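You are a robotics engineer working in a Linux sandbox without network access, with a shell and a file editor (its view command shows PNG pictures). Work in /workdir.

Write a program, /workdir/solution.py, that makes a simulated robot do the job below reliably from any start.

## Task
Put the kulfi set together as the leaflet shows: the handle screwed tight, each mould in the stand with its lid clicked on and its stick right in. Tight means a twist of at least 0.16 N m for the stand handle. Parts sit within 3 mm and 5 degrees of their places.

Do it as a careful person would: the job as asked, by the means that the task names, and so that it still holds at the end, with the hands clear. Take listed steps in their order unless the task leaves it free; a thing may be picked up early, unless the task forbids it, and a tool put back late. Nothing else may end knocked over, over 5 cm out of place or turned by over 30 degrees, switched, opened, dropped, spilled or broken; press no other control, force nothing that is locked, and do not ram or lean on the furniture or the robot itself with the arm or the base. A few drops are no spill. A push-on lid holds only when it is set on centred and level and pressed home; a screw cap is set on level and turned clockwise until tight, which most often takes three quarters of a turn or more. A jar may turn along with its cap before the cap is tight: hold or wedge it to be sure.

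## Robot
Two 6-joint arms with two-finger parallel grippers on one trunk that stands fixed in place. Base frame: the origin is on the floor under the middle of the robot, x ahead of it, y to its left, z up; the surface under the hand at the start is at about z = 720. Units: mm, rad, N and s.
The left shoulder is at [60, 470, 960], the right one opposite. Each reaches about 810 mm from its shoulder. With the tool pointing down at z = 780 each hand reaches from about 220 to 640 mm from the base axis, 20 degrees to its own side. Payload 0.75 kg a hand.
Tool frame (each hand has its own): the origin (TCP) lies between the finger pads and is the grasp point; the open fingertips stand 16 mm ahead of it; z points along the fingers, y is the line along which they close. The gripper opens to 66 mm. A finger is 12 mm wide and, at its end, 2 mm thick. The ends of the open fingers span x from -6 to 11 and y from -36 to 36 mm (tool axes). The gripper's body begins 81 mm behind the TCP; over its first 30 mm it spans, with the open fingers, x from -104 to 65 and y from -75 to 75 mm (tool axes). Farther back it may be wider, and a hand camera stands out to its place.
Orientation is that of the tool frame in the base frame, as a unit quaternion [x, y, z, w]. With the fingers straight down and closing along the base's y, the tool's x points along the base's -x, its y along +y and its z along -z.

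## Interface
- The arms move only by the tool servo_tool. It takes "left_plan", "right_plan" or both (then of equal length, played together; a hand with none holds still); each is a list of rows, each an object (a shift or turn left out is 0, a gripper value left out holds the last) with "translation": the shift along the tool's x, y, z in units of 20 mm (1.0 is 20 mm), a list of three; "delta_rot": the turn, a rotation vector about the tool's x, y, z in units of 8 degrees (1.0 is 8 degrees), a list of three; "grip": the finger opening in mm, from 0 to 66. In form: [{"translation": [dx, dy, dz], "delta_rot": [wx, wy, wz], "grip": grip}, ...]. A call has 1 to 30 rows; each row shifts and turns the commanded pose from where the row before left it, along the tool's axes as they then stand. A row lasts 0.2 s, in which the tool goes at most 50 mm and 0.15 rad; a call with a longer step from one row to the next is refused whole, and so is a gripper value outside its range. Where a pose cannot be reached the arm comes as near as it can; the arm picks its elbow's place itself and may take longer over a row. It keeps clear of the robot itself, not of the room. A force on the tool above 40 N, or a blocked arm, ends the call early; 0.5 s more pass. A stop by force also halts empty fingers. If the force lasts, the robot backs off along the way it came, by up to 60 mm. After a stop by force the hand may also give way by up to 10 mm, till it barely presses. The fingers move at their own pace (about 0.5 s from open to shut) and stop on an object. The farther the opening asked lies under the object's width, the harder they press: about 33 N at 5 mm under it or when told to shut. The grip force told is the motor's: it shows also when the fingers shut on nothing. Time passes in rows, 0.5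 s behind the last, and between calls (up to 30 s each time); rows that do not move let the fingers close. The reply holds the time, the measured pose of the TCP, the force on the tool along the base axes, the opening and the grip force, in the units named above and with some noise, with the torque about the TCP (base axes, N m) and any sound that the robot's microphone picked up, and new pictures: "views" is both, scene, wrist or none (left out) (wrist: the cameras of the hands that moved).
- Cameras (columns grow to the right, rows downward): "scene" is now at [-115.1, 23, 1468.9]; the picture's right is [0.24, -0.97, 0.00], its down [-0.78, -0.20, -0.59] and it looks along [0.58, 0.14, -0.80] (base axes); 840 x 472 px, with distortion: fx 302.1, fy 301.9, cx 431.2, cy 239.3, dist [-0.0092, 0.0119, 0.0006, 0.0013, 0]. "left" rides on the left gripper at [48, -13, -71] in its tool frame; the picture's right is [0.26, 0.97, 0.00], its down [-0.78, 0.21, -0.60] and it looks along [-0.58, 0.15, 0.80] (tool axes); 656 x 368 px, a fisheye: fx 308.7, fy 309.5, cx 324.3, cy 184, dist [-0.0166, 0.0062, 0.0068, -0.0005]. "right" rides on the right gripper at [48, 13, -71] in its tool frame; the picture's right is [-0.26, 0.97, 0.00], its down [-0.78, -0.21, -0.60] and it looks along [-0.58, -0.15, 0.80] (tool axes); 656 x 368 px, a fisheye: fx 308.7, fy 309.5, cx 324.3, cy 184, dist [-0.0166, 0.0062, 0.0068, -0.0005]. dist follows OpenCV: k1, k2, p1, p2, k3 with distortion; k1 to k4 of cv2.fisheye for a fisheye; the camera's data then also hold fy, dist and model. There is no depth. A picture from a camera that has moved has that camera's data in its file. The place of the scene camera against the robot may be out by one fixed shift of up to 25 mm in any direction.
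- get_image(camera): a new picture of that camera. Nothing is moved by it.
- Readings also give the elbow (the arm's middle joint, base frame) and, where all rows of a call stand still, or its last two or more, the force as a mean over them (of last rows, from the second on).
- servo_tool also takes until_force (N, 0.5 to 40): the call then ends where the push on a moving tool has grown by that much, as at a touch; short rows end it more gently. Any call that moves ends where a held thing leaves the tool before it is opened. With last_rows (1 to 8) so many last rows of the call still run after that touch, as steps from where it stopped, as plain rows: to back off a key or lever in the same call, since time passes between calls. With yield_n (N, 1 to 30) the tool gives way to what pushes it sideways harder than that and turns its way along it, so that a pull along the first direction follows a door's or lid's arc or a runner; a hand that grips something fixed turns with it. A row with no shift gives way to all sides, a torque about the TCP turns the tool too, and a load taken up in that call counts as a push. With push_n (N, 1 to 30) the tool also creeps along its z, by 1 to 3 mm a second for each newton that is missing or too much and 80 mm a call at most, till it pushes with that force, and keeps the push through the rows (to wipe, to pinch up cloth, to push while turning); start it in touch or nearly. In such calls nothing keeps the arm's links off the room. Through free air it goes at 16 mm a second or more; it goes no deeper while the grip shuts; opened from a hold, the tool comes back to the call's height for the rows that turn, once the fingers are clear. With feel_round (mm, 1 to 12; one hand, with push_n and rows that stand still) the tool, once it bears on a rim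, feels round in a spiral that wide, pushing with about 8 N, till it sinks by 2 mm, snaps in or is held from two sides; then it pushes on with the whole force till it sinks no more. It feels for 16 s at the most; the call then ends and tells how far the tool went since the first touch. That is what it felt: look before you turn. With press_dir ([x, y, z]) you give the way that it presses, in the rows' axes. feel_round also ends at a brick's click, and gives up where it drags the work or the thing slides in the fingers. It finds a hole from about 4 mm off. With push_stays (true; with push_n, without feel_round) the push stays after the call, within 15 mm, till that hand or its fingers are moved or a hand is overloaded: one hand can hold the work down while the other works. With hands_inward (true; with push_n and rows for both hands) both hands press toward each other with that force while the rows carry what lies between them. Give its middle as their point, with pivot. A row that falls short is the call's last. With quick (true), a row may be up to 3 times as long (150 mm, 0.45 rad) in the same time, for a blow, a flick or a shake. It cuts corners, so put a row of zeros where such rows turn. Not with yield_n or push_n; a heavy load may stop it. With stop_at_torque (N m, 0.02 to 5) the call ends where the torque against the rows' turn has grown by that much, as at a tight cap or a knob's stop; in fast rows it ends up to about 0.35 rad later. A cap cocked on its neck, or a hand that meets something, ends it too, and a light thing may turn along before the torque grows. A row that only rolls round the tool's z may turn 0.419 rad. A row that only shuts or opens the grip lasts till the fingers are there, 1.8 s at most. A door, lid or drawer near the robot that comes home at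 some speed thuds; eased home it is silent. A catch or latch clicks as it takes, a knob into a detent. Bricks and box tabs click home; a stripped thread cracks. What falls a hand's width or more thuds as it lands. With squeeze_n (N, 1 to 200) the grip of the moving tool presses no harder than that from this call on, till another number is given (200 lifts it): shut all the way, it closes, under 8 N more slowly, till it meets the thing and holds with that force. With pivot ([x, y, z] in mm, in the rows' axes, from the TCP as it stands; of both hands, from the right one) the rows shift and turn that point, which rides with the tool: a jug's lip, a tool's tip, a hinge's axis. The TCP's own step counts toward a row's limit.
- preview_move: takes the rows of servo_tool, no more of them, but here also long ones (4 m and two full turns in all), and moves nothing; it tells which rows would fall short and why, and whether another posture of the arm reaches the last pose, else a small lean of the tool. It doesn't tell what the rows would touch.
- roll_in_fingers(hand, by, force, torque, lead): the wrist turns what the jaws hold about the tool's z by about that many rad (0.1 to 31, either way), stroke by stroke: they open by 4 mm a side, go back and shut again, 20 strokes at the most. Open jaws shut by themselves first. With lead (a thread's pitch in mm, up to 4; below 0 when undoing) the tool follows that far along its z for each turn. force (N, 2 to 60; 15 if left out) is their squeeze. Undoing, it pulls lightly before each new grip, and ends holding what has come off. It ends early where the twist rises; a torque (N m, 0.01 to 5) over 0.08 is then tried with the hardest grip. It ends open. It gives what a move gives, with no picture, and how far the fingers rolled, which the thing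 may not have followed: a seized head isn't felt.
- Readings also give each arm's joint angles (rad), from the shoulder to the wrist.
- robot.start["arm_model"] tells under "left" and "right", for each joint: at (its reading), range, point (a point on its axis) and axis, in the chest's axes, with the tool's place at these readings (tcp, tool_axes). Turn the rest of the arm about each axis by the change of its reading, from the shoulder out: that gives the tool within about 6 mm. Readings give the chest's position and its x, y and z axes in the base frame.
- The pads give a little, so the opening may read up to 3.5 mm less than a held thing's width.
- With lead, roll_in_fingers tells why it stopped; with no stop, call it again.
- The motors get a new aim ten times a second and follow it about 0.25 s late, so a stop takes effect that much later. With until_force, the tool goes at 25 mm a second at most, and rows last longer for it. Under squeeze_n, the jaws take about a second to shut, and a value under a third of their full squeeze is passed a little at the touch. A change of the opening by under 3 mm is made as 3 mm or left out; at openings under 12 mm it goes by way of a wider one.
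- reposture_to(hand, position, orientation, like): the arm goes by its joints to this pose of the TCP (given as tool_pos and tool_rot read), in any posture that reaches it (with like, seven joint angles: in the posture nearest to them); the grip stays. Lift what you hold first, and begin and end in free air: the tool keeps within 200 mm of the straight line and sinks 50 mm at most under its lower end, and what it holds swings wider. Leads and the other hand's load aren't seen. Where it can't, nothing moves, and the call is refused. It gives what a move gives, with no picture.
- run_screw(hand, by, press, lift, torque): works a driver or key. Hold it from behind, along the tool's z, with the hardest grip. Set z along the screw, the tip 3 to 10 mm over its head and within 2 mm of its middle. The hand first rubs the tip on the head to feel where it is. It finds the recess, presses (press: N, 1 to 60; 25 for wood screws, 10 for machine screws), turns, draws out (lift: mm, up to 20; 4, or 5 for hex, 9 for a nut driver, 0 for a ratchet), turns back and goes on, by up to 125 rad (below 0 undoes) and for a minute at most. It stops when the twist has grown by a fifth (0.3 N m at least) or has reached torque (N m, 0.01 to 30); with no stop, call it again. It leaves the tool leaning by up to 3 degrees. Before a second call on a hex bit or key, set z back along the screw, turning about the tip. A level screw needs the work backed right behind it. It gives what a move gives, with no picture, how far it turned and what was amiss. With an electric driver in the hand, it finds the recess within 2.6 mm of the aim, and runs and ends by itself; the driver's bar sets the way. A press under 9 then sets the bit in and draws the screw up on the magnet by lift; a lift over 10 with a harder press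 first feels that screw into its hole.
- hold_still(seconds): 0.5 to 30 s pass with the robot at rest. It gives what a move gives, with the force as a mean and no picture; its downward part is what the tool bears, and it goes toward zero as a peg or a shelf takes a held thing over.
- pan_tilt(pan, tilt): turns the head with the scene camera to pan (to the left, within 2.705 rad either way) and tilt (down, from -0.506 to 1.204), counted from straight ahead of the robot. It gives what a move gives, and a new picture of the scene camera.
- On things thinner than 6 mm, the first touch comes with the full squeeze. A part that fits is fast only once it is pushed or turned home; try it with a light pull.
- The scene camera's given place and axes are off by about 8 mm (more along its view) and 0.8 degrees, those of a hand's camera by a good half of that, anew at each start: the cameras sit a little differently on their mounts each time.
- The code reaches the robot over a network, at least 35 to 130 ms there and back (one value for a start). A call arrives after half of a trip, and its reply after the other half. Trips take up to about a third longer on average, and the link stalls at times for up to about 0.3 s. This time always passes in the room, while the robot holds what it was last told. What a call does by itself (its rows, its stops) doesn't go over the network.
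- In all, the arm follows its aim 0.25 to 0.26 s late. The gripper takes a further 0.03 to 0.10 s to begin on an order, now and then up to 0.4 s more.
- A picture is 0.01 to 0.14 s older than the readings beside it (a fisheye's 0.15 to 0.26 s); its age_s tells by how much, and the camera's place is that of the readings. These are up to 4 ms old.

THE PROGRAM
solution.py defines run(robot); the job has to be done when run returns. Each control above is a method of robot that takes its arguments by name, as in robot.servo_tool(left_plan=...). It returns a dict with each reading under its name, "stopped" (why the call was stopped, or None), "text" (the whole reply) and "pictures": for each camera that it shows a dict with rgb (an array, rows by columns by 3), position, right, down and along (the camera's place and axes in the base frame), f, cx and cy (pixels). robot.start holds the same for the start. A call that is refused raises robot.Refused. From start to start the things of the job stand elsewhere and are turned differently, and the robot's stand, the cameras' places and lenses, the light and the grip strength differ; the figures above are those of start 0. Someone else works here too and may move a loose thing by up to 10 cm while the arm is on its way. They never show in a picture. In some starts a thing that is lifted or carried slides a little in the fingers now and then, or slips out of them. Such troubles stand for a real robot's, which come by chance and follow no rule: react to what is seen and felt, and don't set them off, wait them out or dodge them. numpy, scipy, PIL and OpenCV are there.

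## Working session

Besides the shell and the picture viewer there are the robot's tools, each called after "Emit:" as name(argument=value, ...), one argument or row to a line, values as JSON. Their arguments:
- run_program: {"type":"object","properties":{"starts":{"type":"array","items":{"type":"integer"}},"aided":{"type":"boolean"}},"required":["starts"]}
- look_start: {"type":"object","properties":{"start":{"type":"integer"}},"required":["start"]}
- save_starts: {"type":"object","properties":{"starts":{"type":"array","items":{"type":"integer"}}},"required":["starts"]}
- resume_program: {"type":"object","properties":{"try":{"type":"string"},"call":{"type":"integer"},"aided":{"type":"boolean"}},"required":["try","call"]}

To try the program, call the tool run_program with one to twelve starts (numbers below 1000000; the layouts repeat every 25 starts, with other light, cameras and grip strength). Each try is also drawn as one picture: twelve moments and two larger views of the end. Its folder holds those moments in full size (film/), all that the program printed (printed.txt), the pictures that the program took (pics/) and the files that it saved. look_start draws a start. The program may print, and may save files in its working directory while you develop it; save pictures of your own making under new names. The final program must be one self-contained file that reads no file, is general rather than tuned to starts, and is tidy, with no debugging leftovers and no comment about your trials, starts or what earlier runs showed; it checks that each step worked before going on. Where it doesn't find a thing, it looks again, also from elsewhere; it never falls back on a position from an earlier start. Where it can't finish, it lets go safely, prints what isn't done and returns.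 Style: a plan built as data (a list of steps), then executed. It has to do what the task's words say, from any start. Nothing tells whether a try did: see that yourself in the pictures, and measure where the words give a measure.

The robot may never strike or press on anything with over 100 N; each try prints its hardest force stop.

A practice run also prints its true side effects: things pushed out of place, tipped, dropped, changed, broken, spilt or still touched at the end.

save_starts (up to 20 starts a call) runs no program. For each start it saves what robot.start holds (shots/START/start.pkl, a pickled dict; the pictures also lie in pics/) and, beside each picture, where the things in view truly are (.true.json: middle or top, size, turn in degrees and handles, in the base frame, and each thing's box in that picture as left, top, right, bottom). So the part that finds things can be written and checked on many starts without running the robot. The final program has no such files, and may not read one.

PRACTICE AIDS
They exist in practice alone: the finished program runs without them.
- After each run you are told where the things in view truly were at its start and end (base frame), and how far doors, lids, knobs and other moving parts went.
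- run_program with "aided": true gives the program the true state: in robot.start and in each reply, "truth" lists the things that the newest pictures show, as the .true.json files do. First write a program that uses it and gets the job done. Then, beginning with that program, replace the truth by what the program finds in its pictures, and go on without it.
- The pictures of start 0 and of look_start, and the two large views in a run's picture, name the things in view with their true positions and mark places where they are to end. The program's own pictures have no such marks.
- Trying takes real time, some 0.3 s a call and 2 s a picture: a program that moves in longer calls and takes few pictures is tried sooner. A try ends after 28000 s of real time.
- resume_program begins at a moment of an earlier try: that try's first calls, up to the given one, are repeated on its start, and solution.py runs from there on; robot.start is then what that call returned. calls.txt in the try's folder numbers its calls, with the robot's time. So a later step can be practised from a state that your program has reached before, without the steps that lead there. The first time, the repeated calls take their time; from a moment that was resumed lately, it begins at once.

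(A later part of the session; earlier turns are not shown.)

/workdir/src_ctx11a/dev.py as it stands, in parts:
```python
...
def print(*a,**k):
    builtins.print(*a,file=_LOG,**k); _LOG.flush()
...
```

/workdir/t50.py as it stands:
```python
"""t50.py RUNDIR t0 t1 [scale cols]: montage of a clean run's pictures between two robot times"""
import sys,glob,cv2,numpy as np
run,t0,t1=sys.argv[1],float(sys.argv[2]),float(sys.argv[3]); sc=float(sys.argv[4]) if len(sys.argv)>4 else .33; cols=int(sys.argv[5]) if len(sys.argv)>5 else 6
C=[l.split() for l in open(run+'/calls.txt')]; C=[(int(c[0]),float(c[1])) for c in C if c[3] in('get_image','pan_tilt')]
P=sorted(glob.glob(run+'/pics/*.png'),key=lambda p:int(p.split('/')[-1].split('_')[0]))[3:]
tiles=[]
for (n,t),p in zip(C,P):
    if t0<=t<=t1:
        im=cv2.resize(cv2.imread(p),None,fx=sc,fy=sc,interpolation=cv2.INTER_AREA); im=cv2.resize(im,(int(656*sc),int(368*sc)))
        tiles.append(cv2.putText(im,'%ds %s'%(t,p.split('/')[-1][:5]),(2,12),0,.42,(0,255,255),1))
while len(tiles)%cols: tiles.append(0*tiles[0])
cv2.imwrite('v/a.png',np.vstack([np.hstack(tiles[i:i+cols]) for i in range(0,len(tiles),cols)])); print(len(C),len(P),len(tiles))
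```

Emit:
run_program(
  starts=[130,131,132,133,134,135,136,137,138,144,148,151],
)

```text
start 130: the program ran to its end; ended at 971 s after 554 calls; force stops 0; side effects: none; picture: runs/047_start130/film.png
truly, at the start (base frame, mm): kulfi stand middle [480.0, -99.0, 754.0], turned 149.0 degrees; kulfi mould middle [328.0, -9.0, 765.0], turned -109.0 degrees; kulfi stick middle [636.0, -157.0, 785.0], turned -99.0 degrees; kulfi mould middle [350.0, 145.0, 765.0], turned -166.0 degrees; kulfi stick middle [629.0, -206.0, 785.0], turned -99.0 degrees; kulfi mould middle [509.0, 68.0, 765.0], turned -60.0 degrees; kulfi stick middle [621.0, -255.0, 785.0], turned -99.0 degrees; kulfi mould middle [452.0, 163.0, 765.0], turned 8.0 degrees; kulfi stick middle [612.0, -303.0, 785.0], turned -99.0 degrees; mould lid middle [314.0, -198.0, 731.0], turned -90.0 degrees; mould lid middle [297.0, -321.0, 731.0], turned -102.0 degrees; mould lid middle [378.0, -247.0, 731.0], turned -95.0 degrees; mould lid middle [460.0, -351.0, 731.0], turned -91.0 degrees; stand handle middle [544.0, 146.0, 785.0], turned -75.0 degrees; stick block middle [625.0, -229.0, 740.0], turned -99.0 degrees
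truly, at the end (base frame, mm): kulfi stand middle [333.0, -13.0, 754.0], turned -48.0 degrees; kulfi mould middle [392.0, -17.0, 773.0], turned -15.0 degrees; kulfi stick middle [636.0, -157.0, 785.0], turned -99.0 degrees; kulfi mould middle [335.0, 47.0, 773.0], turned -143.0 degrees; kulfi stick middle [629.0, -206.0, 785.0], turned -99.0 degrees; kulfi mould middle [330.0, -72.0, 773.0], turned 47.0 degrees; kulfi stick middle [621.0, -255.0, 785.0], turned -99.0 degrees; kulfi mould middle [273.0, -10.0, 773.0], turned 116.0 degrees; kulfi stick middle [612.0, -303.0, 785.0], turned -99.0 degrees; mould lid middle [274.0, -10.0, 819.0], turned -137.0 degrees; mould lid middle [297.0, -321.0, 731.0], turned -102.0 degrees; mould lid middle [293.0, -193.0, 731.0], turned -99.0 degrees; mould lid middle [330.0, -72.0, 818.0], turned -22.0 degrees; stand handle middle [333.0, -13.0, 839.0], turned 64.0 degrees
set the handle on the stand: stopped in row 8 (left hand): the held thing left the tool; the commanded pose is now the measured one
the handle has slipped out of the fingers
click lid 2 on: stopped in row 3 (right hand): the held thing left the tool; the commanded pose is now the measured one
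the lid has slipped out of the fingers
click lid 2 on: the lid does not go in
click lid 2 on: the lid does not go in
click lid 2 on: the lid does not go in
click lid 2 on: the lid does not go in
click lid 2 on: the mould does not sit in its place
put mould 4 in the stand: the lid could not be fitted the way it was held
put mould 4 in the stand: the mould is not where it was
put mould 4 in the stand: no hand could get at a mould
put mould 4 in the stand: no hand could get at a mould
put mould 4 in the stand: no hand could get at a mould
put mould 4 in the stand: no hand could get at a mould
put mould 4 in the stand: no hand could get at a mould
put mould 4 in the stand: no hand could get at a mould
put mould 4 in the stand: no hand could get at a mould
put mould 4 in the stand: no hand could get at a mould
Not done: put mould 4 in the stand; click lid 2 on; click lid 3 on; click lid 4 on; put stick 1 in; put stick 2 in; put stick 3 in; put stick 4 in; look the set over

start 131: the program ran to its end; ended at 1080 s after 669 calls; force stops 0; side effects: none; picture: runs/047_start131/film.png
truly, at the start (base frame, mm): kulfi stand middle [509.0, 46.0, 754.0], turned 3.0 degrees; kulfi mould middle [371.0, 112.0, 765.0], turned 13.0 degrees; kulfi stick middle [490.0, -128.0, 785.0], turned -73.0 degrees; kulfi mould middle [392.0, 383.0, 765.0], turned -168.0 degrees; kulfi stick middle [505.0, -176.0, 785.0], turned -73.0 degrees; kulfi mould middle [447.0, 263.0, 765.0], turned -162.0 degrees; kulfi stick middle [519.0, -224.0, 785.0], turned -73.0 degrees; kulfi mould middle [500.0, 369.0, 765.0], turned 129.0 degrees; kulfi stick middle [531.0, -271.0, 785.0], turned -73.0 degrees; mould lid middle [312.0, 28.0, 731.0], turned -94.0 degrees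; mould lid middle [244.0, -125.0, 731.0], turned -123.0 degrees; mould lid middle [365.0, -72.0, 731.0], turned -100.0 degrees; mould lid middle [368.0, -154.0, 731.0], turned -81.0 degrees; stand handle middle [522.0, 286.0, 785.0], turned -128.0 degrees; stick block middle [511.0, -199.0, 740.0], turned -73.0 degrees; leaflet middle [743.0, 126.0, 853.0], turned -104.0 degrees
truly, at the end (base frame, mm): kulfi stand middle [321.0, 13.0, 754.0], turned -26.0 degrees; kulfi mould middle [302.0, 69.0, 773.0], turned -3.0 degrees; kulfi stick middle [302.0, 69.0, 811.0], turned 140.0 degrees; kulfi mould middle [340.0, -44.0, 773.0], turned -119.0 degrees; kulfi stick middle [378.0, 32.0, 811.0], turned 78.0 degrees; kulfi mould middle [377.0, 32.0, 773.0], turned 134.0 degrees; kulfi stick middle [264.0, -6.0, 811.0], turned -96.0 degrees; kulfi mould middle [264.0, -7.0, 773.0], turned 160.0 degrees; kulfi stick middle [340.0, -44.0, 811.0], turned -24.0 degrees; mould lid middle [264.0, -7.0, 818.0], turned 15.0 degrees; mould lid middle [377.0, 32.0, 818.0], turned -37.0 degrees; mould lid middle [340.0, -44.0, 818.0], turned 21.0 degrees; mould lid middle [302.0, 69.0, 818.0], turned 141.0 degrees; stand handle middle [321.0, 13.0, 839.0], turned -172.0 degrees
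click lid 4 on: stopped in row 14 (right hand): the held thing left the tool; the commanded pose is now the measured one
the lid has slipped out of the fingers
The kulfi set is put together.

start 132: the program ran to its end; ended at 1021 s after 626 calls; force stops 0; side effects: none; picture: runs/047_start132/film.png
truly, at the start (base frame, mm): kulfi stand middle [457.0, -30.0, 754.0], turned -77.0 degrees; kulfi mould middle [414.0, 156.0, 765.0], turned 72.0 degrees; kulfi stick middle [604.0, -166.0, 785.0], turned -98.0 degrees; kulfi mould middle [344.0, 168.0, 765.0], turned -15.0 degrees; kulfi stick middle [597.0, -215.0, 785.0], turned -98.0 degrees; kulfi mould middle [582.0, 155.0, 765.0], turned 43.0 degrees; kulfi stick middle [590.0, -265.0, 785.0], turned -98.0 degrees; kulfi mould middle [393.0, 283.0, 765.0], turned -150.0 degrees; kulfi stick middle [582.0, -313.0, 785.0], turned -98.0 degrees; mould lid middle [341.0, -164.0, 731.0], turned -73.0 degrees; mould lid middle [343.0, -276.0, 731.0], turned -79.0 degrees; mould lid middle [435.0, -213.0, 731.0], turned -92.0 degrees; mould lid middle [500.0, -301.0, 731.0], turned -80.0 degrees; stand handle middle [590.0, 32.0, 785.0], turned -78.0 degrees; stick block middle [593.0, -239.0, 740.0], turned -98.0 degrees
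truly, at the end (base frame, mm): kulfi stand middle [348.0, -29.0, 754.0], turned 133.0 degrees; kulfi mould middle [346.0, -90.0, 773.0], turned -141.0 degrees; kulfi stick middle [289.0, -28.0, 811.0], turned -80.0 degrees; kulfi mould middle [289.0, -28.0, 773.0], turned -53.0 degrees; kulfi stick middle [346.0, -90.0, 811.0], turned -75.0 degrees; kulfi mould middle [408.0, -31.0, 773.0], turned -162.0 degrees; kulfi stick middle [351.0, 30.0, 811.0], turned 95.0 degrees; kulfi mould middle [351.0, 30.0, 773.0], turned 131.0 degrees; kulfi stick middle [408.0, -30.0, 811.0], turned 75.0 degrees; mould lid middle [408.0, -31.0, 818.0], turned 48.0 degrees; mould lid middle [351.0, 30.0, 818.0], turned 147.0 degrees; mould lid middle [346.0, -90.0, 818.0], turned -80.0 degrees; mould lid middle [289.0, -28.0, 818.0], turned -104.0 degrees; stand handle middle [348.0, -29.0, 839.0], turned 117.0 degrees
The kulfi set is put together.

start 133: the program ran to its end; ended at 1016 s after 615 calls; force stops 0; side effects: none; picture: runs/047_start133/film.png
truly, at the start (base frame, mm): kulfi stand middle [451.0, 64.0, 754.0], turned -119.0 degrees; kulfi mould middle [391.0, 223.0, 765.0], turned -103.0 degrees; kulfi stick middle [589.0, -80.0, 785.0], turned -95.0 degrees; kulfi mould middle [385.0, 317.0, 765.0], turned -26.0 degrees; kulfi stick middle [585.0, -130.0, 785.0], turned -95.0 degrees; kulfi mould middle [559.0, 193.0, 765.0], turned -130.0 degrees; kulfi stick middle [580.0, -180.0, 785.0], turned -95.0 degrees; kulfi mould middle [460.0, 215.0, 765.0], turned 98.0 degrees; kulfi stick middle [574.0, -228.0, 785.0], turned -95.0 degrees; mould lid middle [313.0, -77.0, 731.0], turned -137.0 degrees; mould lid middle [289.0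, -191.0, 731.0], turned -100.0 degrees; mould lid middle [433.0, -82.0, 731.0], turned -137.0 degrees; mould lid middle [389.0, -223.0, 731.0], turned -117.0 degrees; stand handle middle [630.0, 215.0, 785.0], turned -137.0 degrees; stick block middle [582.0, -153.0, 740.0], turned -95.0 degrees
truly, at the end (base frame, mm): kulfi stand middle [338.0, -65.0, 754.0], turned -88.0 degrees; kulfi mould middle [381.0, -106.0, 773.0], turned 152.0 degrees; kulfi stick middle [381.0, -106.0, 811.0], turned -55.0 degrees; kulfi mould middle [378.0, -22.0, 773.0], turned 178.0 degrees; kulfi stick middle [378.0, -21.0, 811.0], turned 143.0 degrees; kulfi mould middle [294.0, -25.0, 773.0], turned -128.0 degrees; kulfi stick middle [297.0, -108.0, 811.0], turned -121.0 degrees; kulfi mould middle [298.0, -109.0, 773.0], turned 113.0 degrees; kulfi stick middle [294.0, -25.0, 811.0], turned -169.0 degrees; mould lid middle [381.0, -106.0, 818.0], turned 116.0 degrees; mould lid middle [378.0, -22.0, 818.0], turned 62.0 degrees; mould lid middle [294.0, -25.0, 818.0], turned 80.0 degrees; mould lid middle [298.0, -109.0, 818.0], turned -112.0 degrees; stand handle middle [338.0, -65.0, 839.0], turned -128.0 degrees
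The kulfi set is put together.

start 134: the program ran to its end; ended at 1018 s after 629 calls; force stops 0; side effects: none; picture: runs/047_start134/film.png
truly, at the start (base frame, mm): kulfi stand middle [454.0, -2.0, 754.0], turned 69.0 degrees; kulfi mould middle [302.0, 48.0, 765.0], turned -20.0 degrees; kulfi stick middle [604.0, -204.0, 785.0], turned -102.0 degrees; kulfi mould middle [316.0, 309.0, 765.0], turned -141.0 degrees; kulfi stick middle [594.0, -253.0, 785.0], turned -102.0 degrees; kulfi mould middle [317.0, 168.0, 765.0], turned -87.0 degrees; kulfi stick middle [583.0, -302.0, 785.0], turned -102.0 degrees; kulfi mould middle [508.0, 326.0, 765.0], turned -24.0 degrees; kulfi stick middle [571.0, -349.0, 785.0], turned -102.0 degrees; mould lid middle [302.0, -81.0, 731.0], turned -94.0 degrees; mould lid middle [255.0, -192.0, 731.0], turned -100.0 degrees; mould lid middle [421.0, -146.0, 731.0], turned -108.0 degrees; mould lid middle [361.0, -297.0, 731.0], turned -101.0 degrees; stand handle middle [508.0, 188.0, 785.0], turned -85.0 degrees
truly, at the end (base frame, mm): kulfi stand middle [335.0, -49.0, 754.0], turned 100.0 degrees; kulfi mould middle [301.0, -98.0, 773.0], turned -10.0 degrees; kulfi stick middle [384.0, -83.0, 811.0], turned -34.0 degrees; kulfi mould middle [368.0, 0.0, 773.0], turned 3.0 degrees; kulfi stick middle [301.0, -98.0, 811.0], turned -119.0 degrees; kulfi mould middle [384.0, -83.0, 773.0], turned 100.0 degrees; kulfi stick middle [368.0, 0.0, 811.0], turned 139.0 degrees; kulfi mould middle [286.0, -15.0, 773.0], turned -96.0 degrees; kulfi stick middle [286.0, -15.0, 811.0], turned -165.0 degrees; mould lid middle [384.0, -83.0, 818.0], turned 171.0 degrees; mould lid middle [301.0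, -98.0, 818.0], turned 146.0 degrees; mould lid middle [286.0, -15.0, 818.0], turned 165.0 degrees; mould lid middle [368.0, 0.0, 818.0], turned 102.0 degrees; stand handle middle [335.0, -49.0, 839.0], turned -82.0 degrees
The kulfi set is put together.

start 135: the program ran to its end; ended at 1110 s after 673 calls; force stops 0; side effects: none; picture: runs/047_start135/film.png
truly, at the start (base frame, mm): kulfi stand middle [487.0, -19.0, 754.0], turned -11.0 degrees; kulfi mould middle [310.0, 49.0, 765.0], turned -3.0 degrees; kulfi stick middle [605.0, -247.0, 785.0], turned -82.0 degrees; kulfi mould middle [408.0, 252.0, 765.0], turned 31.0 degrees; kulfi stick middle [612.0, -297.0, 785.0], turned -82.0 degrees; kulfi mould middle [464.0, 107.0, 765.0], turned -102.0 degrees; kulfi stick middle [619.0, -346.0, 785.0], turned -82.0 degrees; kulfi mould middle [484.0, 171.0, 765.0], turned 2.0 degrees; kulfi stick middle [624.0, -395.0, 785.0], turned -82.0 degrees; mould lid middle [336.0, -202.0, 731.0], turned -114.0 degrees; mould lid middle [339.0, -299.0, 731.0], turned -109.0 degrees; mould lid middle [414.0, -186.0, 731.0], turned -106.0 degrees; mould lid middle [431.0, -280.0, 731.0], turned -84.0 degrees; stand handle middle [653.0, 81.0, 785.0], turned -119.0 degrees; stick block middle [615.0, -320.0, 740.0], turned -82.0 degrees; leaflet middle [801.0, -197.0, 853.0], turned -88.0 degrees
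truly, at the end (base frame, mm): kulfi stand middle [335.0, 9.0, 754.0], turned -117.0 degrees; kulfi mould middle [278.0, -10.0, 773.0], turned 132.0 degrees; kulfi stick middle [317.0, 66.0, 811.0], turned 147.0 degrees; kulfi mould middle [317.0, 66.0, 773.0], turned 40.0 degrees; kulfi stick middle [392.0, 27.0, 811.0], turned 162.0 degrees; kulfi mould middle [353.0, -49.0, 773.0], turned 96.0 degrees; kulfi stick middle [278.0, -10.0, 811.0], turned -46.0 degrees; kulfi mould middle [392.0, 27.0, 773.0], turned -134.0 degrees; kulfi stick middle [353.0, -48.0, 811.0], turned -64.0 degrees; mould lid middle [317.0, 66.0, 818.0], turned 123.0 degrees; mould lid middle [392.0, 27.0, 818.0], turned 63.0 degrees; mould lid middle [353.0, -49.0, 818.0], turned -66.0 degrees; mould lid middle [278.0, -10.0, 818.0], turned -87.0 degrees; stand handle middle [335.0, 9.0, 839.0], turned 76.0 degrees
The kulfi set is put together.

start 136: the program ran to its end; ended at 1040 s after 616 calls; force stops 0; side effects: none; picture: runs/047_start136/film.png
truly, at the start (base frame, mm): kulfi stand middle [427.0, 50.0, 754.0], turned -16.0 degrees; kulfi mould middle [297.0, 171.0, 765.0], turned -174.0 degrees; kulfi stick middle [690.0, -51.0, 785.0], turned -93.0 degrees; kulfi mould middle [409.0, 226.0, 765.0], turned -62.0 degrees; kulfi stick middle [687.0, -101.0, 785.0], turned -93.0 degrees; kulfi mould middle [593.0, 119.0, 765.0], turned 179.0 degrees; kulfi stick middle [684.0, -151.0, 785.0], turned -93.0 degrees; kulfi mould middle [496.0, 313.0, 765.0], turned -121.0 degrees; kulfi stick middle [679.0, -200.0, 785.0], turned -93.0 degrees; mould lid middle [356.0, -162.0, 731.0], turned -83.0 degrees; mould lid middle [417.0, -255.0,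 731.0], turned -81.0 degrees; mould lid middle [427.0, -121.0, 731.0], turned -103.0 degrees; mould lid middle [511.0, -250.0, 731.0], turned -115.0 degrees; stand handle middle [551.0, 196.0, 785.0], turned -117.0 degrees; stick block middle [685.0, -125.0, 740.0], turned -93.0 degrees
truly, at the end (base frame, mm): kulfi stand middle [359.0, -18.0, 754.0], turned 60.0 degrees; kulfi mould middle [344.0, 39.0, 773.0], turned 114.0 degrees; kulfi stick middle [303.0, -35.0, 811.0], turned -165.0 degrees; kulfi mould middle [417.0, -4.0, 773.0], turned 157.0 degrees; kulfi stick middle [375.0, -76.0, 811.0], turned -42.0 degrees; kulfi mould middle [302.0, -35.0, 773.0], turned -150.0 degrees; kulfi stick middle [417.0, -3.0, 811.0], turned 34.0 degrees; kulfi mould middle [375.0, -76.0, 773.0], turned -5.0 degrees; kulfi stick middle [345.0, 39.0, 811.0], turned 115.0 degrees; mould lid middle [344.0, 39.0, 818.0], turned 86.0 degrees; mould lid middle [375.0, -76.0, 818.0], turned -5.0 degrees; mould lid middle [302.0, -35.0, 818.0], turned -151.0 degrees; mould lid middle [417.0, -4.0, 818.0], turned 68.0 degrees; stand handle middle [359.0, -18.0, 839.0], turned -61.0 degrees
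The kulfi set is put together.

start 137: the program ran to its end; ended at 998 s after 612 calls; force stops 0; side effects: none; picture: runs/047_start137/film.png
truly, at the start (base frame, mm): kulfi stand middle [481.0, 12.0, 754.0], turned -42.0 degrees; kulfi mould middle [309.0, 133.0, 765.0], turned -151.0 degrees; kulfi stick middle [692.0, -137.0, 785.0], turned -90.0 degrees; kulfi mould middle [358.0, 239.0, 765.0], turned -163.0 degrees; kulfi stick middle [693.0, -187.0, 785.0], turned -90.0 degrees; kulfi mould middle [576.0, 225.0, 765.0], turned -107.0 degrees; kulfi stick middle [693.0, -237.0, 785.0], turned -90.0 degrees; kulfi mould middle [499.0, 340.0, 765.0], turned 44.0 degrees; kulfi stick middle [691.0, -286.0, 785.0], turned -90.0 degrees; mould lid middle [317.0, -31.0, 731.0], turned -87.0 degrees; mould lid middle [381.0, -201.0, 731.0], turned -106.0 degrees; mould lid middle [551.0, -143.0, 731.0], turned -75.0 degrees; mould lid middle [481.0, -225.0, 731.0], turned -68.0 degrees; stand handle middle [483.0, 264.0, 785.0], turned -111.0 degrees
truly, at the end (base frame, mm): kulfi stand middle [343.0, -52.0, 754.0], turned 91.0 degrees; kulfi mould middle [386.0, -94.0, 773.0], turned -37.0 degrees; kulfi stick middle [386.0, -94.0, 811.0], turned -39.0 degrees; kulfi mould middle [384.0, -10.0, 773.0], turned 96.0 degrees; kulfi stick middle [384.0, -10.0, 811.0], turned 175.0 degrees; kulfi mould middle [302.0, -95.0, 773.0], turned -53.0 degrees; kulfi stick middle [300.0, -11.0, 811.0], turned -154.0 degrees; kulfi mould middle [300.0, -11.0, 773.0], turned 39.0 degrees; kulfi stick middle [302.0, -96.0, 811.0], turned -97.0 degrees; mould lid middle [386.0, -94.0, 818.0], turned 145.0 degrees; mould lid middle [302.0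, -95.0, 818.0], turned -113.0 degrees; mould lid middle [384.0, -10.0, 818.0], turned 148.0 degrees; mould lid middle [300.0, -11.0, 818.0], turned -110.0 degrees; stand handle middle [343.0, -52.0, 839.0], turned -24.0 degrees
The kulfi set is put together.

start 138: the program ran to its end; ended at 1110 s after 675 calls; force stops 0; side effects: none; picture: runs/047_start138/film.png
truly, at the start (base frame, mm): kulfi stand middle [511.0, -18.0, 754.0], turned -149.0 degrees; kulfi mould middle [292.0, 57.0, 765.0], turned -65.0 degrees; kulfi stick middle [522.0, -212.0, 785.0], turned -82.0 degrees; kulfi mould middle [309.0, 370.0, 765.0], turned 164.0 degrees; kulfi stick middle [528.0, -262.0, 785.0], turned -82.0 degrees; kulfi mould middle [491.0, 177.0, 765.0], turned -148.0 degrees; kulfi stick middle [535.0, -311.0, 785.0], turned -82.0 degrees; kulfi mould middle [415.0, 131.0, 765.0], turned 12.0 degrees; kulfi stick middle [540.0, -360.0, 785.0], turned -82.0 degrees; mould lid middle [338.0, -110.0, 731.0], turned -106.0 degrees; mould lid middle [313.0, -184.0, 731.0], turned -86.0 degrees; mould lid middle [418.0, -166.0, 731.0], turned -77.0 degrees; mould lid middle [403.0, -254.0, 731.0], turned -77.0 degrees; stand handle middle [566.0, 209.0, 785.0], turned -56.0 degrees; stick block middle [531.0, -285.0, 740.0], turned -82.0 degrees; leaflet middle [748.0, 116.0, 853.0], turned -89.0 degrees
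truly, at the end (base frame, mm): kulfi stand middle [322.0, -1.0, 754.0], turned 76.0 degrees; kulfi mould middle [292.0, 50.0, 773.0], turned -135.0 degrees; kulfi stick middle [291.0, 50.0, 811.0], turned 140.0 degrees; kulfi mould middle [270.0, -32.0, 773.0], turned 134.0 degrees; kulfi stick middle [372.0, 30.0, 811.0], turned 95.0 degrees; kulfi mould middle [373.0, 30.0, 773.0], turned 83.0 degrees; kulfi stick middle [270.0, -32.0, 811.0], turned -83.0 degrees; kulfi mould middle [352.0, -52.0, 773.0], turned -176.0 degrees; kulfi stick middle [352.0, -52.0, 811.0], turned -11.0 degrees; mould lid middle [352.0, -52.0, 818.0], turned -71.0 degrees; mould lid middle [373.0, 30.0, 818.0], turned 81.0 degrees; mould lid middle [270.0, -32.0, 818.0], turned -51.0 degrees; mould lid middle [292.0, 50.0, 818.0], turned 172.0 degrees; stand handle middle [322.0, -1.0, 839.0], turned -175.0 degrees; stick block middle [531.0, -285.0, 740.0], turned -82.0 degrees
set the handle on the stand: the handle does not go in
set the handle on the stand: the handle does not go in
The kulfi set is put together.

start 144: the program ran to its end; ended at 1134 s after 724 calls; force stops 2, the hardest at 40 N; side effects: none; picture: runs/047_start144/film.png
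truly, at the start (base frame, mm): kulfi stand middle [589.0, 35.0, 754.0], turned 130.0 degrees; kulfi mould middle [418.0, 38.0, 765.0], turned -121.0 degrees; kulfi stick middle [570.0, -135.0, 785.0], turned -96.0 degrees; kulfi mould middle [404.0, 305.0, 765.0], turned 108.0 degrees; kulfi stick middle [565.0, -184.0, 785.0], turned -96.0 degrees; kulfi mould middle [562.0, 210.0, 765.0], turned -150.0 degrees; kulfi stick middle [559.0, -234.0, 785.0], turned -96.0 degrees; kulfi mould middle [430.0, 214.0, 765.0], turned 17.0 degrees; kulfi stick middle [552.0, -282.0, 785.0], turned -96.0 degrees; mould lid middle [385.0, -63.0, 731.0], turned -65.0 degrees; mould lid middle [370.0, -147.0, 731.0], turned -87.0 degrees; mould lid middle [466.0, -132.0, 731.0], turned -74.0 degrees; mould lid middle [426.0, -235.0, 731.0], turned -121.0 degrees; stand handle middle [497.0, 240.0, 785.0], turned -91.0 degrees; stick block middle [562.0, -208.0, 740.0], turned -96.0 degrees
truly, at the end (base frame, mm): kulfi stand middle [352.0, -28.0, 754.0], turned -54.0 degrees; kulfi mould middle [293.0, -19.0, 773.0], turned -174.0 degrees; kulfi stick middle [293.0, -19.0, 811.0], turned -85.0 degrees; kulfi mould middle [361.0, 31.0, 773.0], turned 53.0 degrees; kulfi stick middle [343.0, -87.0, 811.0], turned -87.0 degrees; kulfi mould middle [343.0, -87.0, 773.0], turned 11.0 degrees; kulfi stick middle [362.0, 31.0, 811.0], turned 94.0 degrees; kulfi mould middle [411.0, -36.0, 773.0], turned -80.0 degrees; kulfi stick middle [412.0, -36.0, 811.0], turned 79.0 degrees; mould lid middle [293.0, -19.0, 818.0], turned -100.0 degrees; mould lid middle [411.0, -36.0, 818.0], turned 70.0 degrees; mould lid middle [343.0, -87.0, 818.0], turned -65.0 degrees; mould lid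 middle [361.0, 31.0, 818.0], turned 107.0 degrees; stand handle middle [352.0, -28.0, 839.0], turned 102.0 degrees
set the handle on the stand: stopped in row 4 (left hand): the force on the tool passed its limit at 40 N (the readings are from after the stop); the commanded pose is now the measured one
set the handle on the stand: the stand is no longer in the fingers
set the handle on the stand: stopped in row 4 (left hand): the force on the tool passed its limit at 40 N (the readings are from after the stop); the commanded pose is now the measured one
The kulfi set is put together.

start 148: the program ran to its end; ended at 1062 s after 669 calls; force stops 0; side effects: none; picture: runs/047_start148/film.png
truly, at the start (base frame, mm): kulfi stand middle [467.0, 16.0, 754.0], turned -20.0 degrees; kulfi mould middle [391.0, 219.0, 765.0], turned -90.0 degrees; kulfi stick middle [502.0, -206.0, 785.0], turned -74.0 degrees; kulfi mould middle [340.0, 344.0, 765.0], turned -87.0 degrees; kulfi stick middle [516.0, -254.0, 785.0], turned -74.0 degrees; kulfi mould middle [528.0, 205.0, 765.0], turned 72.0 degrees; kulfi stick middle [530.0, -302.0, 785.0], turned -74.0 degrees; kulfi mould middle [506.0, 319.0, 765.0], turned 147.0 degrees; kulfi stick middle [542.0, -350.0, 785.0], turned -74.0 degrees; mould lid middle [321.0, -39.0, 731.0], turned -63.0 degrees; mould lid middle [278.0, -240.0, 731.0], turned -71.0 degrees; mould lid middle [416.0, -138.0, 731.0], turned -108.0 degrees; mould lid middle [309.0, -140.0, 731.0], turned -96.0 degrees; stand handle middle [622.0, 193.0, 785.0], turned -127.0 degrees; stick block middle [522.0, -277.0, 740.0], turned -74.0 degrees
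truly, at the end (base frame, mm): kulfi stand middle [326.0, -12.0, 754.0], turned 71.0 degrees; kulfi mould middle [300.0, 41.0, 773.0], turned -44.0 degrees; kulfi stick middle [299.0, 41.0, 811.0], turned 146.0 degrees; kulfi mould middle [380.0, 15.0, 773.0], turned -43.0 degrees; kulfi stick middle [351.0, -66.0, 811.0], turned -17.0 degrees; kulfi mould middle [352.0, -66.0, 773.0], turned 178.0 degrees; kulfi stick middle [273.0, -38.0, 811.0], turned -29.0 degrees; kulfi mould middle [272.0, -38.0, 773.0], turned 131.0 degrees; kulfi stick middle [380.0, 15.0, 811.0], turned 83.0 degrees; mould lid middle [272.0, -38.0, 818.0], turned -73.0 degrees; mould lid middle [380.0, 15.0, 818.0], turned -24.0 degrees; mould lid middle [352.0, -66.0, 818.0], turned -47.0 degrees; mould lid middle [300.0, 41.0, 818.0], turned 112.0 degrees; stand handle middle [326.0, -12.0, 839.0], turned -62.0 degrees; stick block middle [522.0, -277.0, 740.0], turned -74.0 degrees
click lid 3 on: the lid is not where it was
put stick 1 in: the stick does not go in
The kulfi set is put together.

start 151: the program ran to its end; ended at 1112 s after 688 calls; force stops 1, the hardest at 40 N; side effects: none; picture: runs/047_start151/film.png
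truly, at the start (base frame, mm): kulfi stand middle [402.0, 41.0, 754.0], turned -175.0 degrees; kulfi mould middle [354.0, 186.0, 765.0], turned 106.0 degrees; kulfi stick middle [561.0, -151.0, 785.0], turned -111.0 degrees; kulfi mould middle [314.0, 305.0, 765.0], turned -104.0 degrees; kulfi stick middle [543.0, -197.0, 785.0], turned -111.0 degrees; kulfi mould middle [431.0, 241.0, 765.0], turned 71.0 degrees; kulfi stick middle [525.0, -244.0, 785.0], turned -111.0 degrees; kulfi mould middle [376.0, 416.0, 765.0], turned 6.0 degrees; kulfi stick middle [506.0, -289.0, 785.0], turned -111.0 degrees; mould lid middle [256.0, -12.0, 731.0], turned -103.0 degrees; mould lid middle [279.0, -214.0, 731.0], turned -114.0 degrees; mould lid middle [313.0, -126.0, 731.0], turned -82.0 degrees; mould lid middle [401.0, -116.0, 731.0], turned -101.0 degrees; stand handle middle [503.0, 202.0, 785.0], turned -110.0 degrees; stick block middle [535.0, -219.0, 740.0], turned -111.0 degrees
truly, at the end (base frame, mm): kulfi stand middle [394.0, -93.0, 754.0], turned -178.0 degrees; kulfi mould middle [435.0, -49.0, 773.0], turned 31.0 degrees; kulfi stick middle [438.0, -134.0, 811.0], turned -38.0 degrees; kulfi mould middle [437.0, -134.0, 773.0], turned 162.0 degrees; kulfi stick middle [436.0, -49.0, 811.0], turned 128.0 degrees; kulfi mould middle [350.0, -53.0, 773.0], turned 122.0 degrees; kulfi stick middle [353.0, -136.0, 811.0], turned -130.0 degrees; kulfi mould middle [353.0, -136.0, 773.0], turned -25.0 degrees; kulfi stick middle [350.0, -53.0, 811.0], turned -147.0 degrees; mould lid middle [350.0, -53.0, 818.0], turned 89.0 degrees; mould lid middle [353.0, -136.0, 818.0], turned 50.0 degrees; mould lid middle [437.0, -134.0, 818.0], turned 75.0 degrees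; mould lid middle [435.0, -49.0, 818.0], turned 63.0 degrees; stand handle middle [394.0, -93.0, 839.0], turned -131.0 degrees
click lid 3 on: stopped in row 4 (right hand): the force on the tool passed its limit at 40 N (the readings are from after the stop); the commanded pose is now the measured one
click lid 3 on: the lid is not where it was
click lid 4 on: no hand could get at a lid
The kulfi set is put together.
```

```bash
cd /workdir
grep -n reposture runs/047_start130/calls.txt | cut -c1-100; cat runs/047_start130/printed.txt | head -8
```

```text
1:1 0.9 s reposture_to
2:2 1.7 s reposture_to
81:81 145.2 s reposture_to
160:160 296.2 s reposture_to
170:170 314.5 s reposture_to
398:398 669.1 s reposture_to
set the handle on the stand: stopped in row 8 (left hand): the held thing left the tool; the commanded pose is now the measured one
the handle has slipped out of the fingers
click lid 2 on: stopped in row 3 (right hand): the held thing left the tool; the commanded pose is now the measured one
the lid has slipped out of the fingers
click lid 2 on: the lid does not go in
click lid 2 on: the lid does not go in
click lid 2 on: the lid does not go in
click lid 2 on: the lid does not go in
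```

```bash
cd /workdir && python3 t50.py runs/047_start130 660 790 0.36 6
```

```text
185 185 24
```

View /workdir/v/a.png

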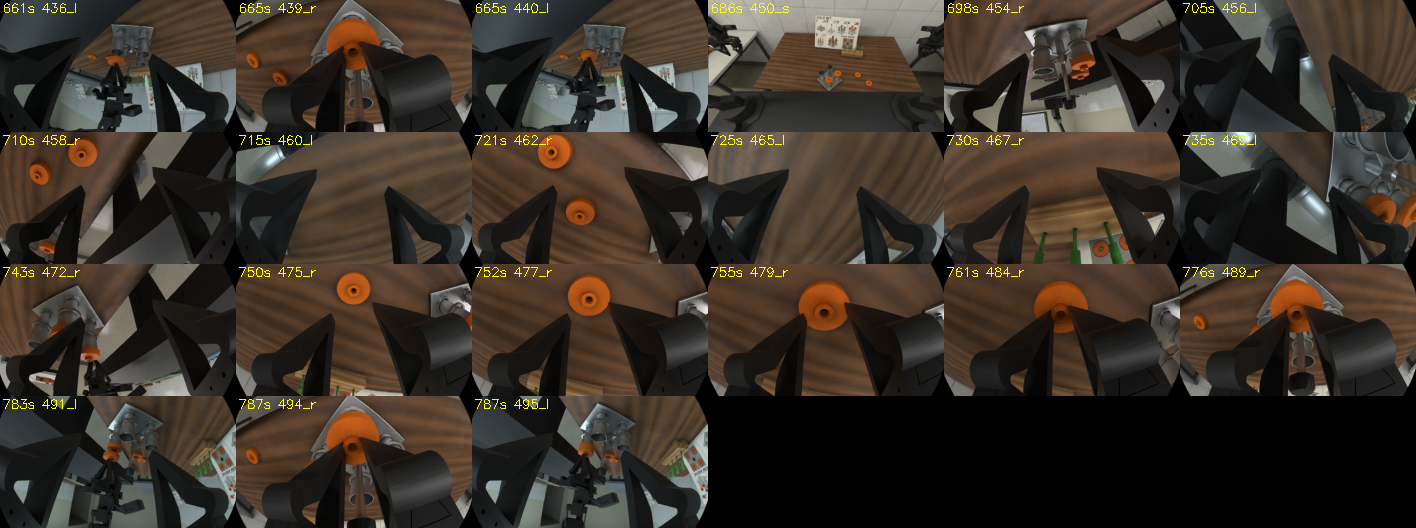

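```bash
cd /workdir && python3 mont.py v/a.png 2 1.0 runs/047_start130/pics/469_left.png runs/047_start130/pics/472_right.png; cat src/spot.py
```

```text
from world import *  #dev
# ---------------------------------------------------------------- spotting things on the table by colour

WOOD, GREY, DARK, PALE, ORANGE, GREEN, BEECH, GLINT = range(8)


def ramp(value, low, high):
    return np.clip((value - low) / (high - low), 0, 1)


def ring(r, z, count=10):
    return r * spokes(count) + z * UP


def column(*heights):
    return np.outer(heights, UP)


def frame_of(x, y, z):
    corners = np.array([(x, y, z), (-x, y, z), (-x, -y, z), (x, -y, z)], float)
    return np.vstack([np.linspace(a, b, 2 + int(np.linalg.norm(b - a) / 35))[1:]
                      for a, b in zip(corners, np.roll(corners, 1, 0))])


def lying(height, radius, slope=0.0):
    """The pose of a thing that lies along x, with the ring at that height of its own on the origin."""
    R = rot_y(np.pi / 2 - slope)
    return pose(radius * UP - height * R[:, 2], R)


def flanks(*points):
    return np.vstack([points, np.multiply(points, (1, -1, 1))])


def table_grid(xs, ys, pitch):
    return box(np.arange(*xs, pitch), np.arange(*ys, pitch), [TABLE_Z])


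# How a thing looks when it rests on a spot of the table: how much a match counts, the thing's pose there, the turns
# to try, and marks, each of them some points, a colour and whether they show it.
Look = namedtuple("Look", "weight rest turns marks")

STAND_LOOKS = [Look(1.0, pose(), range(0, 90, 5), [
    (column(6), PALE, 1), (ring(125, 0, 4), PALE, 0), (frame_of(66, 66, 6), GREY, 1), (frame_of(60, 60, 6), PALE, 1),
    (frame_of(82, 82, 3), GREY, 0)])]
STAND_LOOKS += [Look(1.0, pose(), range(0, 90, 5), [
    (column(172), DARK, 1), (ring(7, 172, 4), DARK, 1), (frame_of(66, 66, 6), WOOD, 0), (frame_of(82, 82, 3), WOOD, 1),
    (frame_of(66, 66, 6), PALE, 1)])]
KNOB_MARKS = [(column(118), DARK, 1), (ring(7, 118), DARK, 1), (ring(24, 118), DARK, 0)]
HANDLE_LOOKS = [Look(1.0, pose(), [0], KNOB_MARKS + [
    (column(8, 13, 18), GREY, 1), (column(8, 13), DARK, 0), (ring(25, 5), WOOD, 1)])]
HANDLE_LOOKS += [Look(0.6, pose(), [0], KNOB_MARKS)]
HANDLE_LOOKS += [Look(0.4, lying(118, 13.6, 0.006), range(0, 360, 3), [
    (column(13), DARK, 1), (ring(7, 13), DARK, 1), (ring(24, 13), DARK, 0),
    (box([-25, -40, -55, -70, -85, -100, -112], [0], [13]), GREY, 1),
    (box([-25, -45, -65, -85], [-14, 14], [13]), WOOD, 1)])]
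MOULD_LOOKS = [Look(1.0, pose(), [0], [
    (column(89), GREY, 1), (ring(10, 89), DARK, 1), (ring(15, 89), GREY, 1), (ring(20.7, 89, 16), GLINT, 1),
    (ring(16, 89), PALE, 0), (ring(31, 89), DARK, 0)])]
MOULD_LOOKS += [Look(0.4, lying(82, 21.0, 0.104), range(0, 360, 6), [
    (box([-37], [0], [17]), GREY, 1), (flanks((0, 12, 21), (-25, 9, 18), (-50, 7, 16), (-75, 5, 13)), GREY, 1),
    (flanks((0, 28, 21), (-25, 25, 18), (-50, 22, 16), (-75, 19, 13)), GREY, 0),
    (flanks((28, 8, 24), (-96, 5, 11)), GREY, 0)])]
LID_LOOKS = [Look(1.0, pose(), [0], [
    (ring(18, 14, 3), ORANGE, 1), (ring(21, 12), ORANGE, 1), (ring(34, 7), ORANGE, 0), (ring(38, 3), WOOD, 1)])]
STICK_LOOKS = [Look(1.0, pose(8 * UP), [0], [
    (column(95), GREEN, 1), (column(80, 90, 100, 110), GREEN, 1), (column(48, 56, 64, 72), GREEN, 1),
    (column(132), GREEN, 0), (column(25), GREEN, 0), (ring(18, 40), WOOD, 1)])]
STICK_LOOKS += [Look(0.4, lying(100, 6.4), range(0, 360, 3), [
    (column(6), GREEN, 1), (box([-18, -6, 6], [-3, 3], [6]), GREEN, 1), (box([-35, -55, -75, -90], [0], [6]), GREEN, 1),
    (box([-45, -65, -85], [-8, 8], [6]), GREEN, 0), (box([-112, 24], [0], [6]), GREEN, 0)])]
BLOCK_LOOKS = [Look(1.0, pose(), range(0, 180, 6), [
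    (ring(22, 40, 3), BEECH, 1), (frame_of(94, 24, 40), BEECH, 1), (frame_of(94, 24, 4), BEECH, 1),
    (frame_of(116, 58, 20), BEECH, 0)])]
ALONG_LEAFLET = np.linspace(-200, 200, 21)
LEAFLET_LOOKS = [Look(1.0, pose(), range(-60, 61, 3), [
    (box([8], [0], [12]), PALE, 1), (box([-10], [-100, 0, 100], [0]), WOOD, 1), (box([5], ALONG_LEAFLET, [8]), PALE, 1),
    (box([-8], ALONG_LEAFLET, [0]), WOOD, 1), (box([100], ALONG_LEAFLET, [150]), PALE, 1),
    (box([13], [-225, 225], [20]), PALE, 0)])]


class Overview:
    """A picture's colours, told by how they differ from the table's wood, and the camera that took it."""

    def __init__(self, picture, camera, table):
        self.picture, self.camera = picture, camera
        log = np.log(cv2.GaussianBlur(picture.rgb.astype(np.float32), (0, 0), 0.6) + 8)
        uv = self.pixels(table)
        samples = picture.sample(uv[picture.shows(uv)][::7], log)
        warm = samples[:, 0] - samples[:, 2]
        log -= np.median(samples[warm > np.percentile(warm, 85) - 0.25], axis=0)
        light, warmth, green = log.mean(2), log[..., 0] - log[..., 2], log @ np.float32([-0.45, 1, -0.55])
        grey, orange = ramp(-warmth, 0.12, 0.4), ramp(warmth, 0.2, 0.55)
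        leafy = ramp(green, 0.1, 0.26) * ramp(-warmth, -0.25, -0.1)
        wood = (1 - grey) * (1 - orange) * (1 - leafy)
        dark, pale = ramp(-light, 0.1, 0.35) * ramp(-warmth, 0.05, 0.25), grey * ramp(light, 0, 0.25)
        beech = ramp(cv2.GaussianBlur(green, (0, 0), 1.2), 0.015, 0.06) * (1 - orange)
        glint = ramp(cv2.dilate(light - cv2.GaussianBlur(light, (0, 0), 2.0), np.ones((3, 3))), 0.04, 0.11)
        self.maps = [wood, grey, dark, pale, orange, leafy, beech, glint]

    def pixels(self, points):
        return self.picture.project(apply(inv(self.camera.at), points))

    def colour(self, points, colour):
        uv = self.pixels(points)
        return map_coordinates(self.maps[colour], [uv[..., 1], uv[..., 0]], order=1, cval=0.3)

    def table_top(self):
        """The half planes, in pixels, that bound the largest stretch of wood."""
        wood = cv2.morphologyEx(np.uint8(self.maps[WOOD] > 0.7), cv2.MORPH_OPEN, np.ones((7, 7)))
        _, labels, stats, _ = cv2.connectedComponentsWithStats(wood)
        return ConvexHull(np.argwhere(labels == 1 + np.argmax(stats[1:, cv2.CC_STAT_AREA]))[:, ::-1]).equations

    def spot(self, look, places, count):
        """The poses on these places at which a look fits best, each with a score up to 1."""
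        found = []
        for turn in np.radians(look.turns):
            left, score = places, np.ones(len(places))
            for points, colour, shown in look.marks:
                share = self.colour(left[:, None] + points @ rot_z(turn).T, colour).mean(1)
                score *= ramp(share if shown else 1 - share, 0.2, 0.95)
                left, score = left[score > 0.08], score[score > 0.08]
            found.append(np.column_stack([score, left, np.full(len(left), turn)]))
        found, best = np.vstack(found), []
        while len(found) and len(best) < count:
            top = found[np.argmax(found[:, 0])]
            distance = np.linalg.norm(found[:, 1:4] - top[1:4], axis=1)
            like = found[(distance < 20) & (found[:, 0] > 0.93 * top[0]) & (np.abs(found[:, 4] - top[4]) < 0.3)].mean(0)
            best.append((top[0], pose(like[1:4], rot_z(like[4])) @ look.rest))
            found = found[distance > 32]
        return best

    def spot_all(self, looks, places, count):
        """The poses at which any of these looks fits, the likeliest first."""
        hits = [(score * look.weight, T)
                for look in looks for score, T in self.spot(look, places, count) if score > 0.2]
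        return [T for _, T in sorted(hits, key=first, reverse=True)]
```

View /workdir/v/a.png

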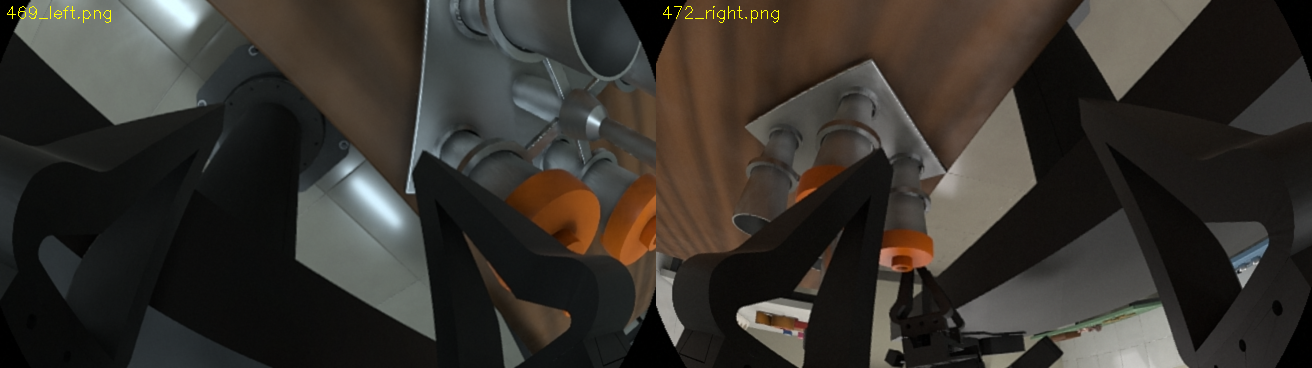

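```bash
cd /workdir && grep reposture runs/047_start151/calls.txt | tr '\n' ';'; T=$(grep reposture runs/047_start151/calls.txt | tail -1 | cut -d' ' -f2); python3 t50.py runs/047_start151 $(python3 -c "print($T-25)") $(python3 -c "print($T+110)") 0.36 6
```

```text
1 0.8 s reposture_to;2 1.6 s reposture_to;95 193.6 s reposture_to;107 213.7 s reposture_to;362 611.3 s reposture_to;212 212 36
```

View /workdir/v/a.png

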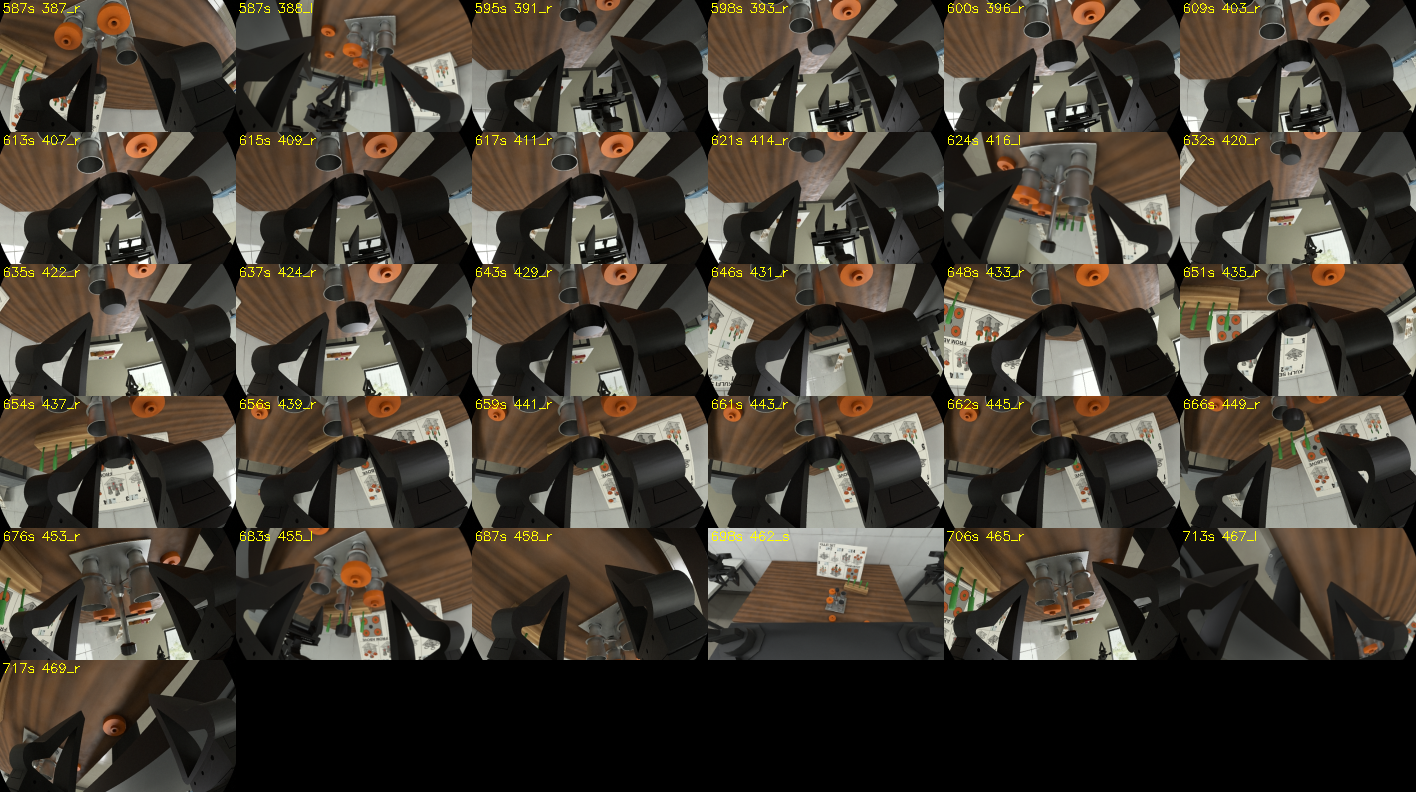

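```bash
cd /workdir && for r in 036 038 039 040; do for f in runs/${r}_*/log.txt; do grep -h -E "^STAND" $f | awk -v f=$f '/STAND \[/{l=$0} /STAND way/{n++; if (l ~ / 40.0 /) print f, l, $0} END{print f, n}' ; done; done 2>/dev/null | cut -c6-170
```

```text
036_start21/log.txt 
036_start45/log.txt 
036_start46/log.txt 
036_start63/log.txt 
036_start64/log.txt 
036_start71/log.txt 
036_start88/log.txt 
036_start89/log.txt 
038_start101/log.txt 
038_start113/log.txt 
038_start47/log.txt 
038_start48/log.txt 
038_start72/log.txt 
038_start94/log.txt 
038_start98/log.txt 
038_start99/log.txt 
039_start101/log.txt 
039_start113/log.txt 
039_start48/log.txt 
039_start88/log.txt 
039_start94/log.txt 
039_start99/log.txt 
040_start101/log.txt 4
040_start113/log.txt 4
040_start48/log.txt 4
040_start88/log.txt 4
040_start94/log.txt 5
040_start99/log.txt 5
```

```bash
cd /workdir && grep -H -E "^STAND \[" runs/0{27,28,29,30,31,34,35,36,38,39,40}_*/log.txt 2>/dev/null | awk '{n++} / 40.0 /{print} END{print n}' | cut -c6-170;  grep -H -E "^STAND \[" runs/0{27,31,36,38,40}_*/log.txt | grep -v "\[\]" | cut -c6-150
```

```text
027_start54/log.txt:STAND [486.97 -87.32] [-155.88   90.      0.  ] 10.0 ['mould']
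027_start55/log.txt:STAND [ 479.31 -100.2 ] [-127.28  127.28    0.26] 10.0 ['mould']
027_start63/log.txt:STAND [514.48 -17.18] [-173.87   46.59   -0.79] 10.0 ['mould']
031_start63/log.txt:STAND [514.16 -17.5 ] [-173.87   46.59   -0.79] 10.0 ['mould']
036_start46/log.txt:STAND [489.02 -47.08] [-125.57   72.5    -0.52] 15.0 ['mould']
036_start63/log.txt:STAND [514.27 -17.18] [-173.87   46.59   -0.79] 15.0 ['mould']
036_start88/log.txt:STAND [514.32 -16.99] [-173.87   46.59   -0.79] 15.0 ['mould']
038_start113/log.txt:STAND [514.4  -17.57] [-173.87   46.59   -0.79] 15.0 ['mould']
038_start94/log.txt:STAND [591.04  34.71] [-212.5    56.94   -0.79] 15.0 ['mould']
038_start99/log.txt:STAND [542.55 -11.08] [-125.57   72.5     0.26] 15.0 ['lid']
040_start113/log.txt:STAND [514.79 -17.6 ] [-173.87   46.59   -0.79] 15.0 ['mould']
040_start88/log.txt:STAND [514.13 -17.84] [-173.87   46.59   -0.79] 15.0 ['mould']
040_start94/log.txt:STAND [590.05  36.31] [-212.5    56.94   -0.52] 15.0 ['mould']
040_start99/log.txt:STAND [541.88 -11.13] [-125.57   72.5     0.26] 15.0 ['lid']
```

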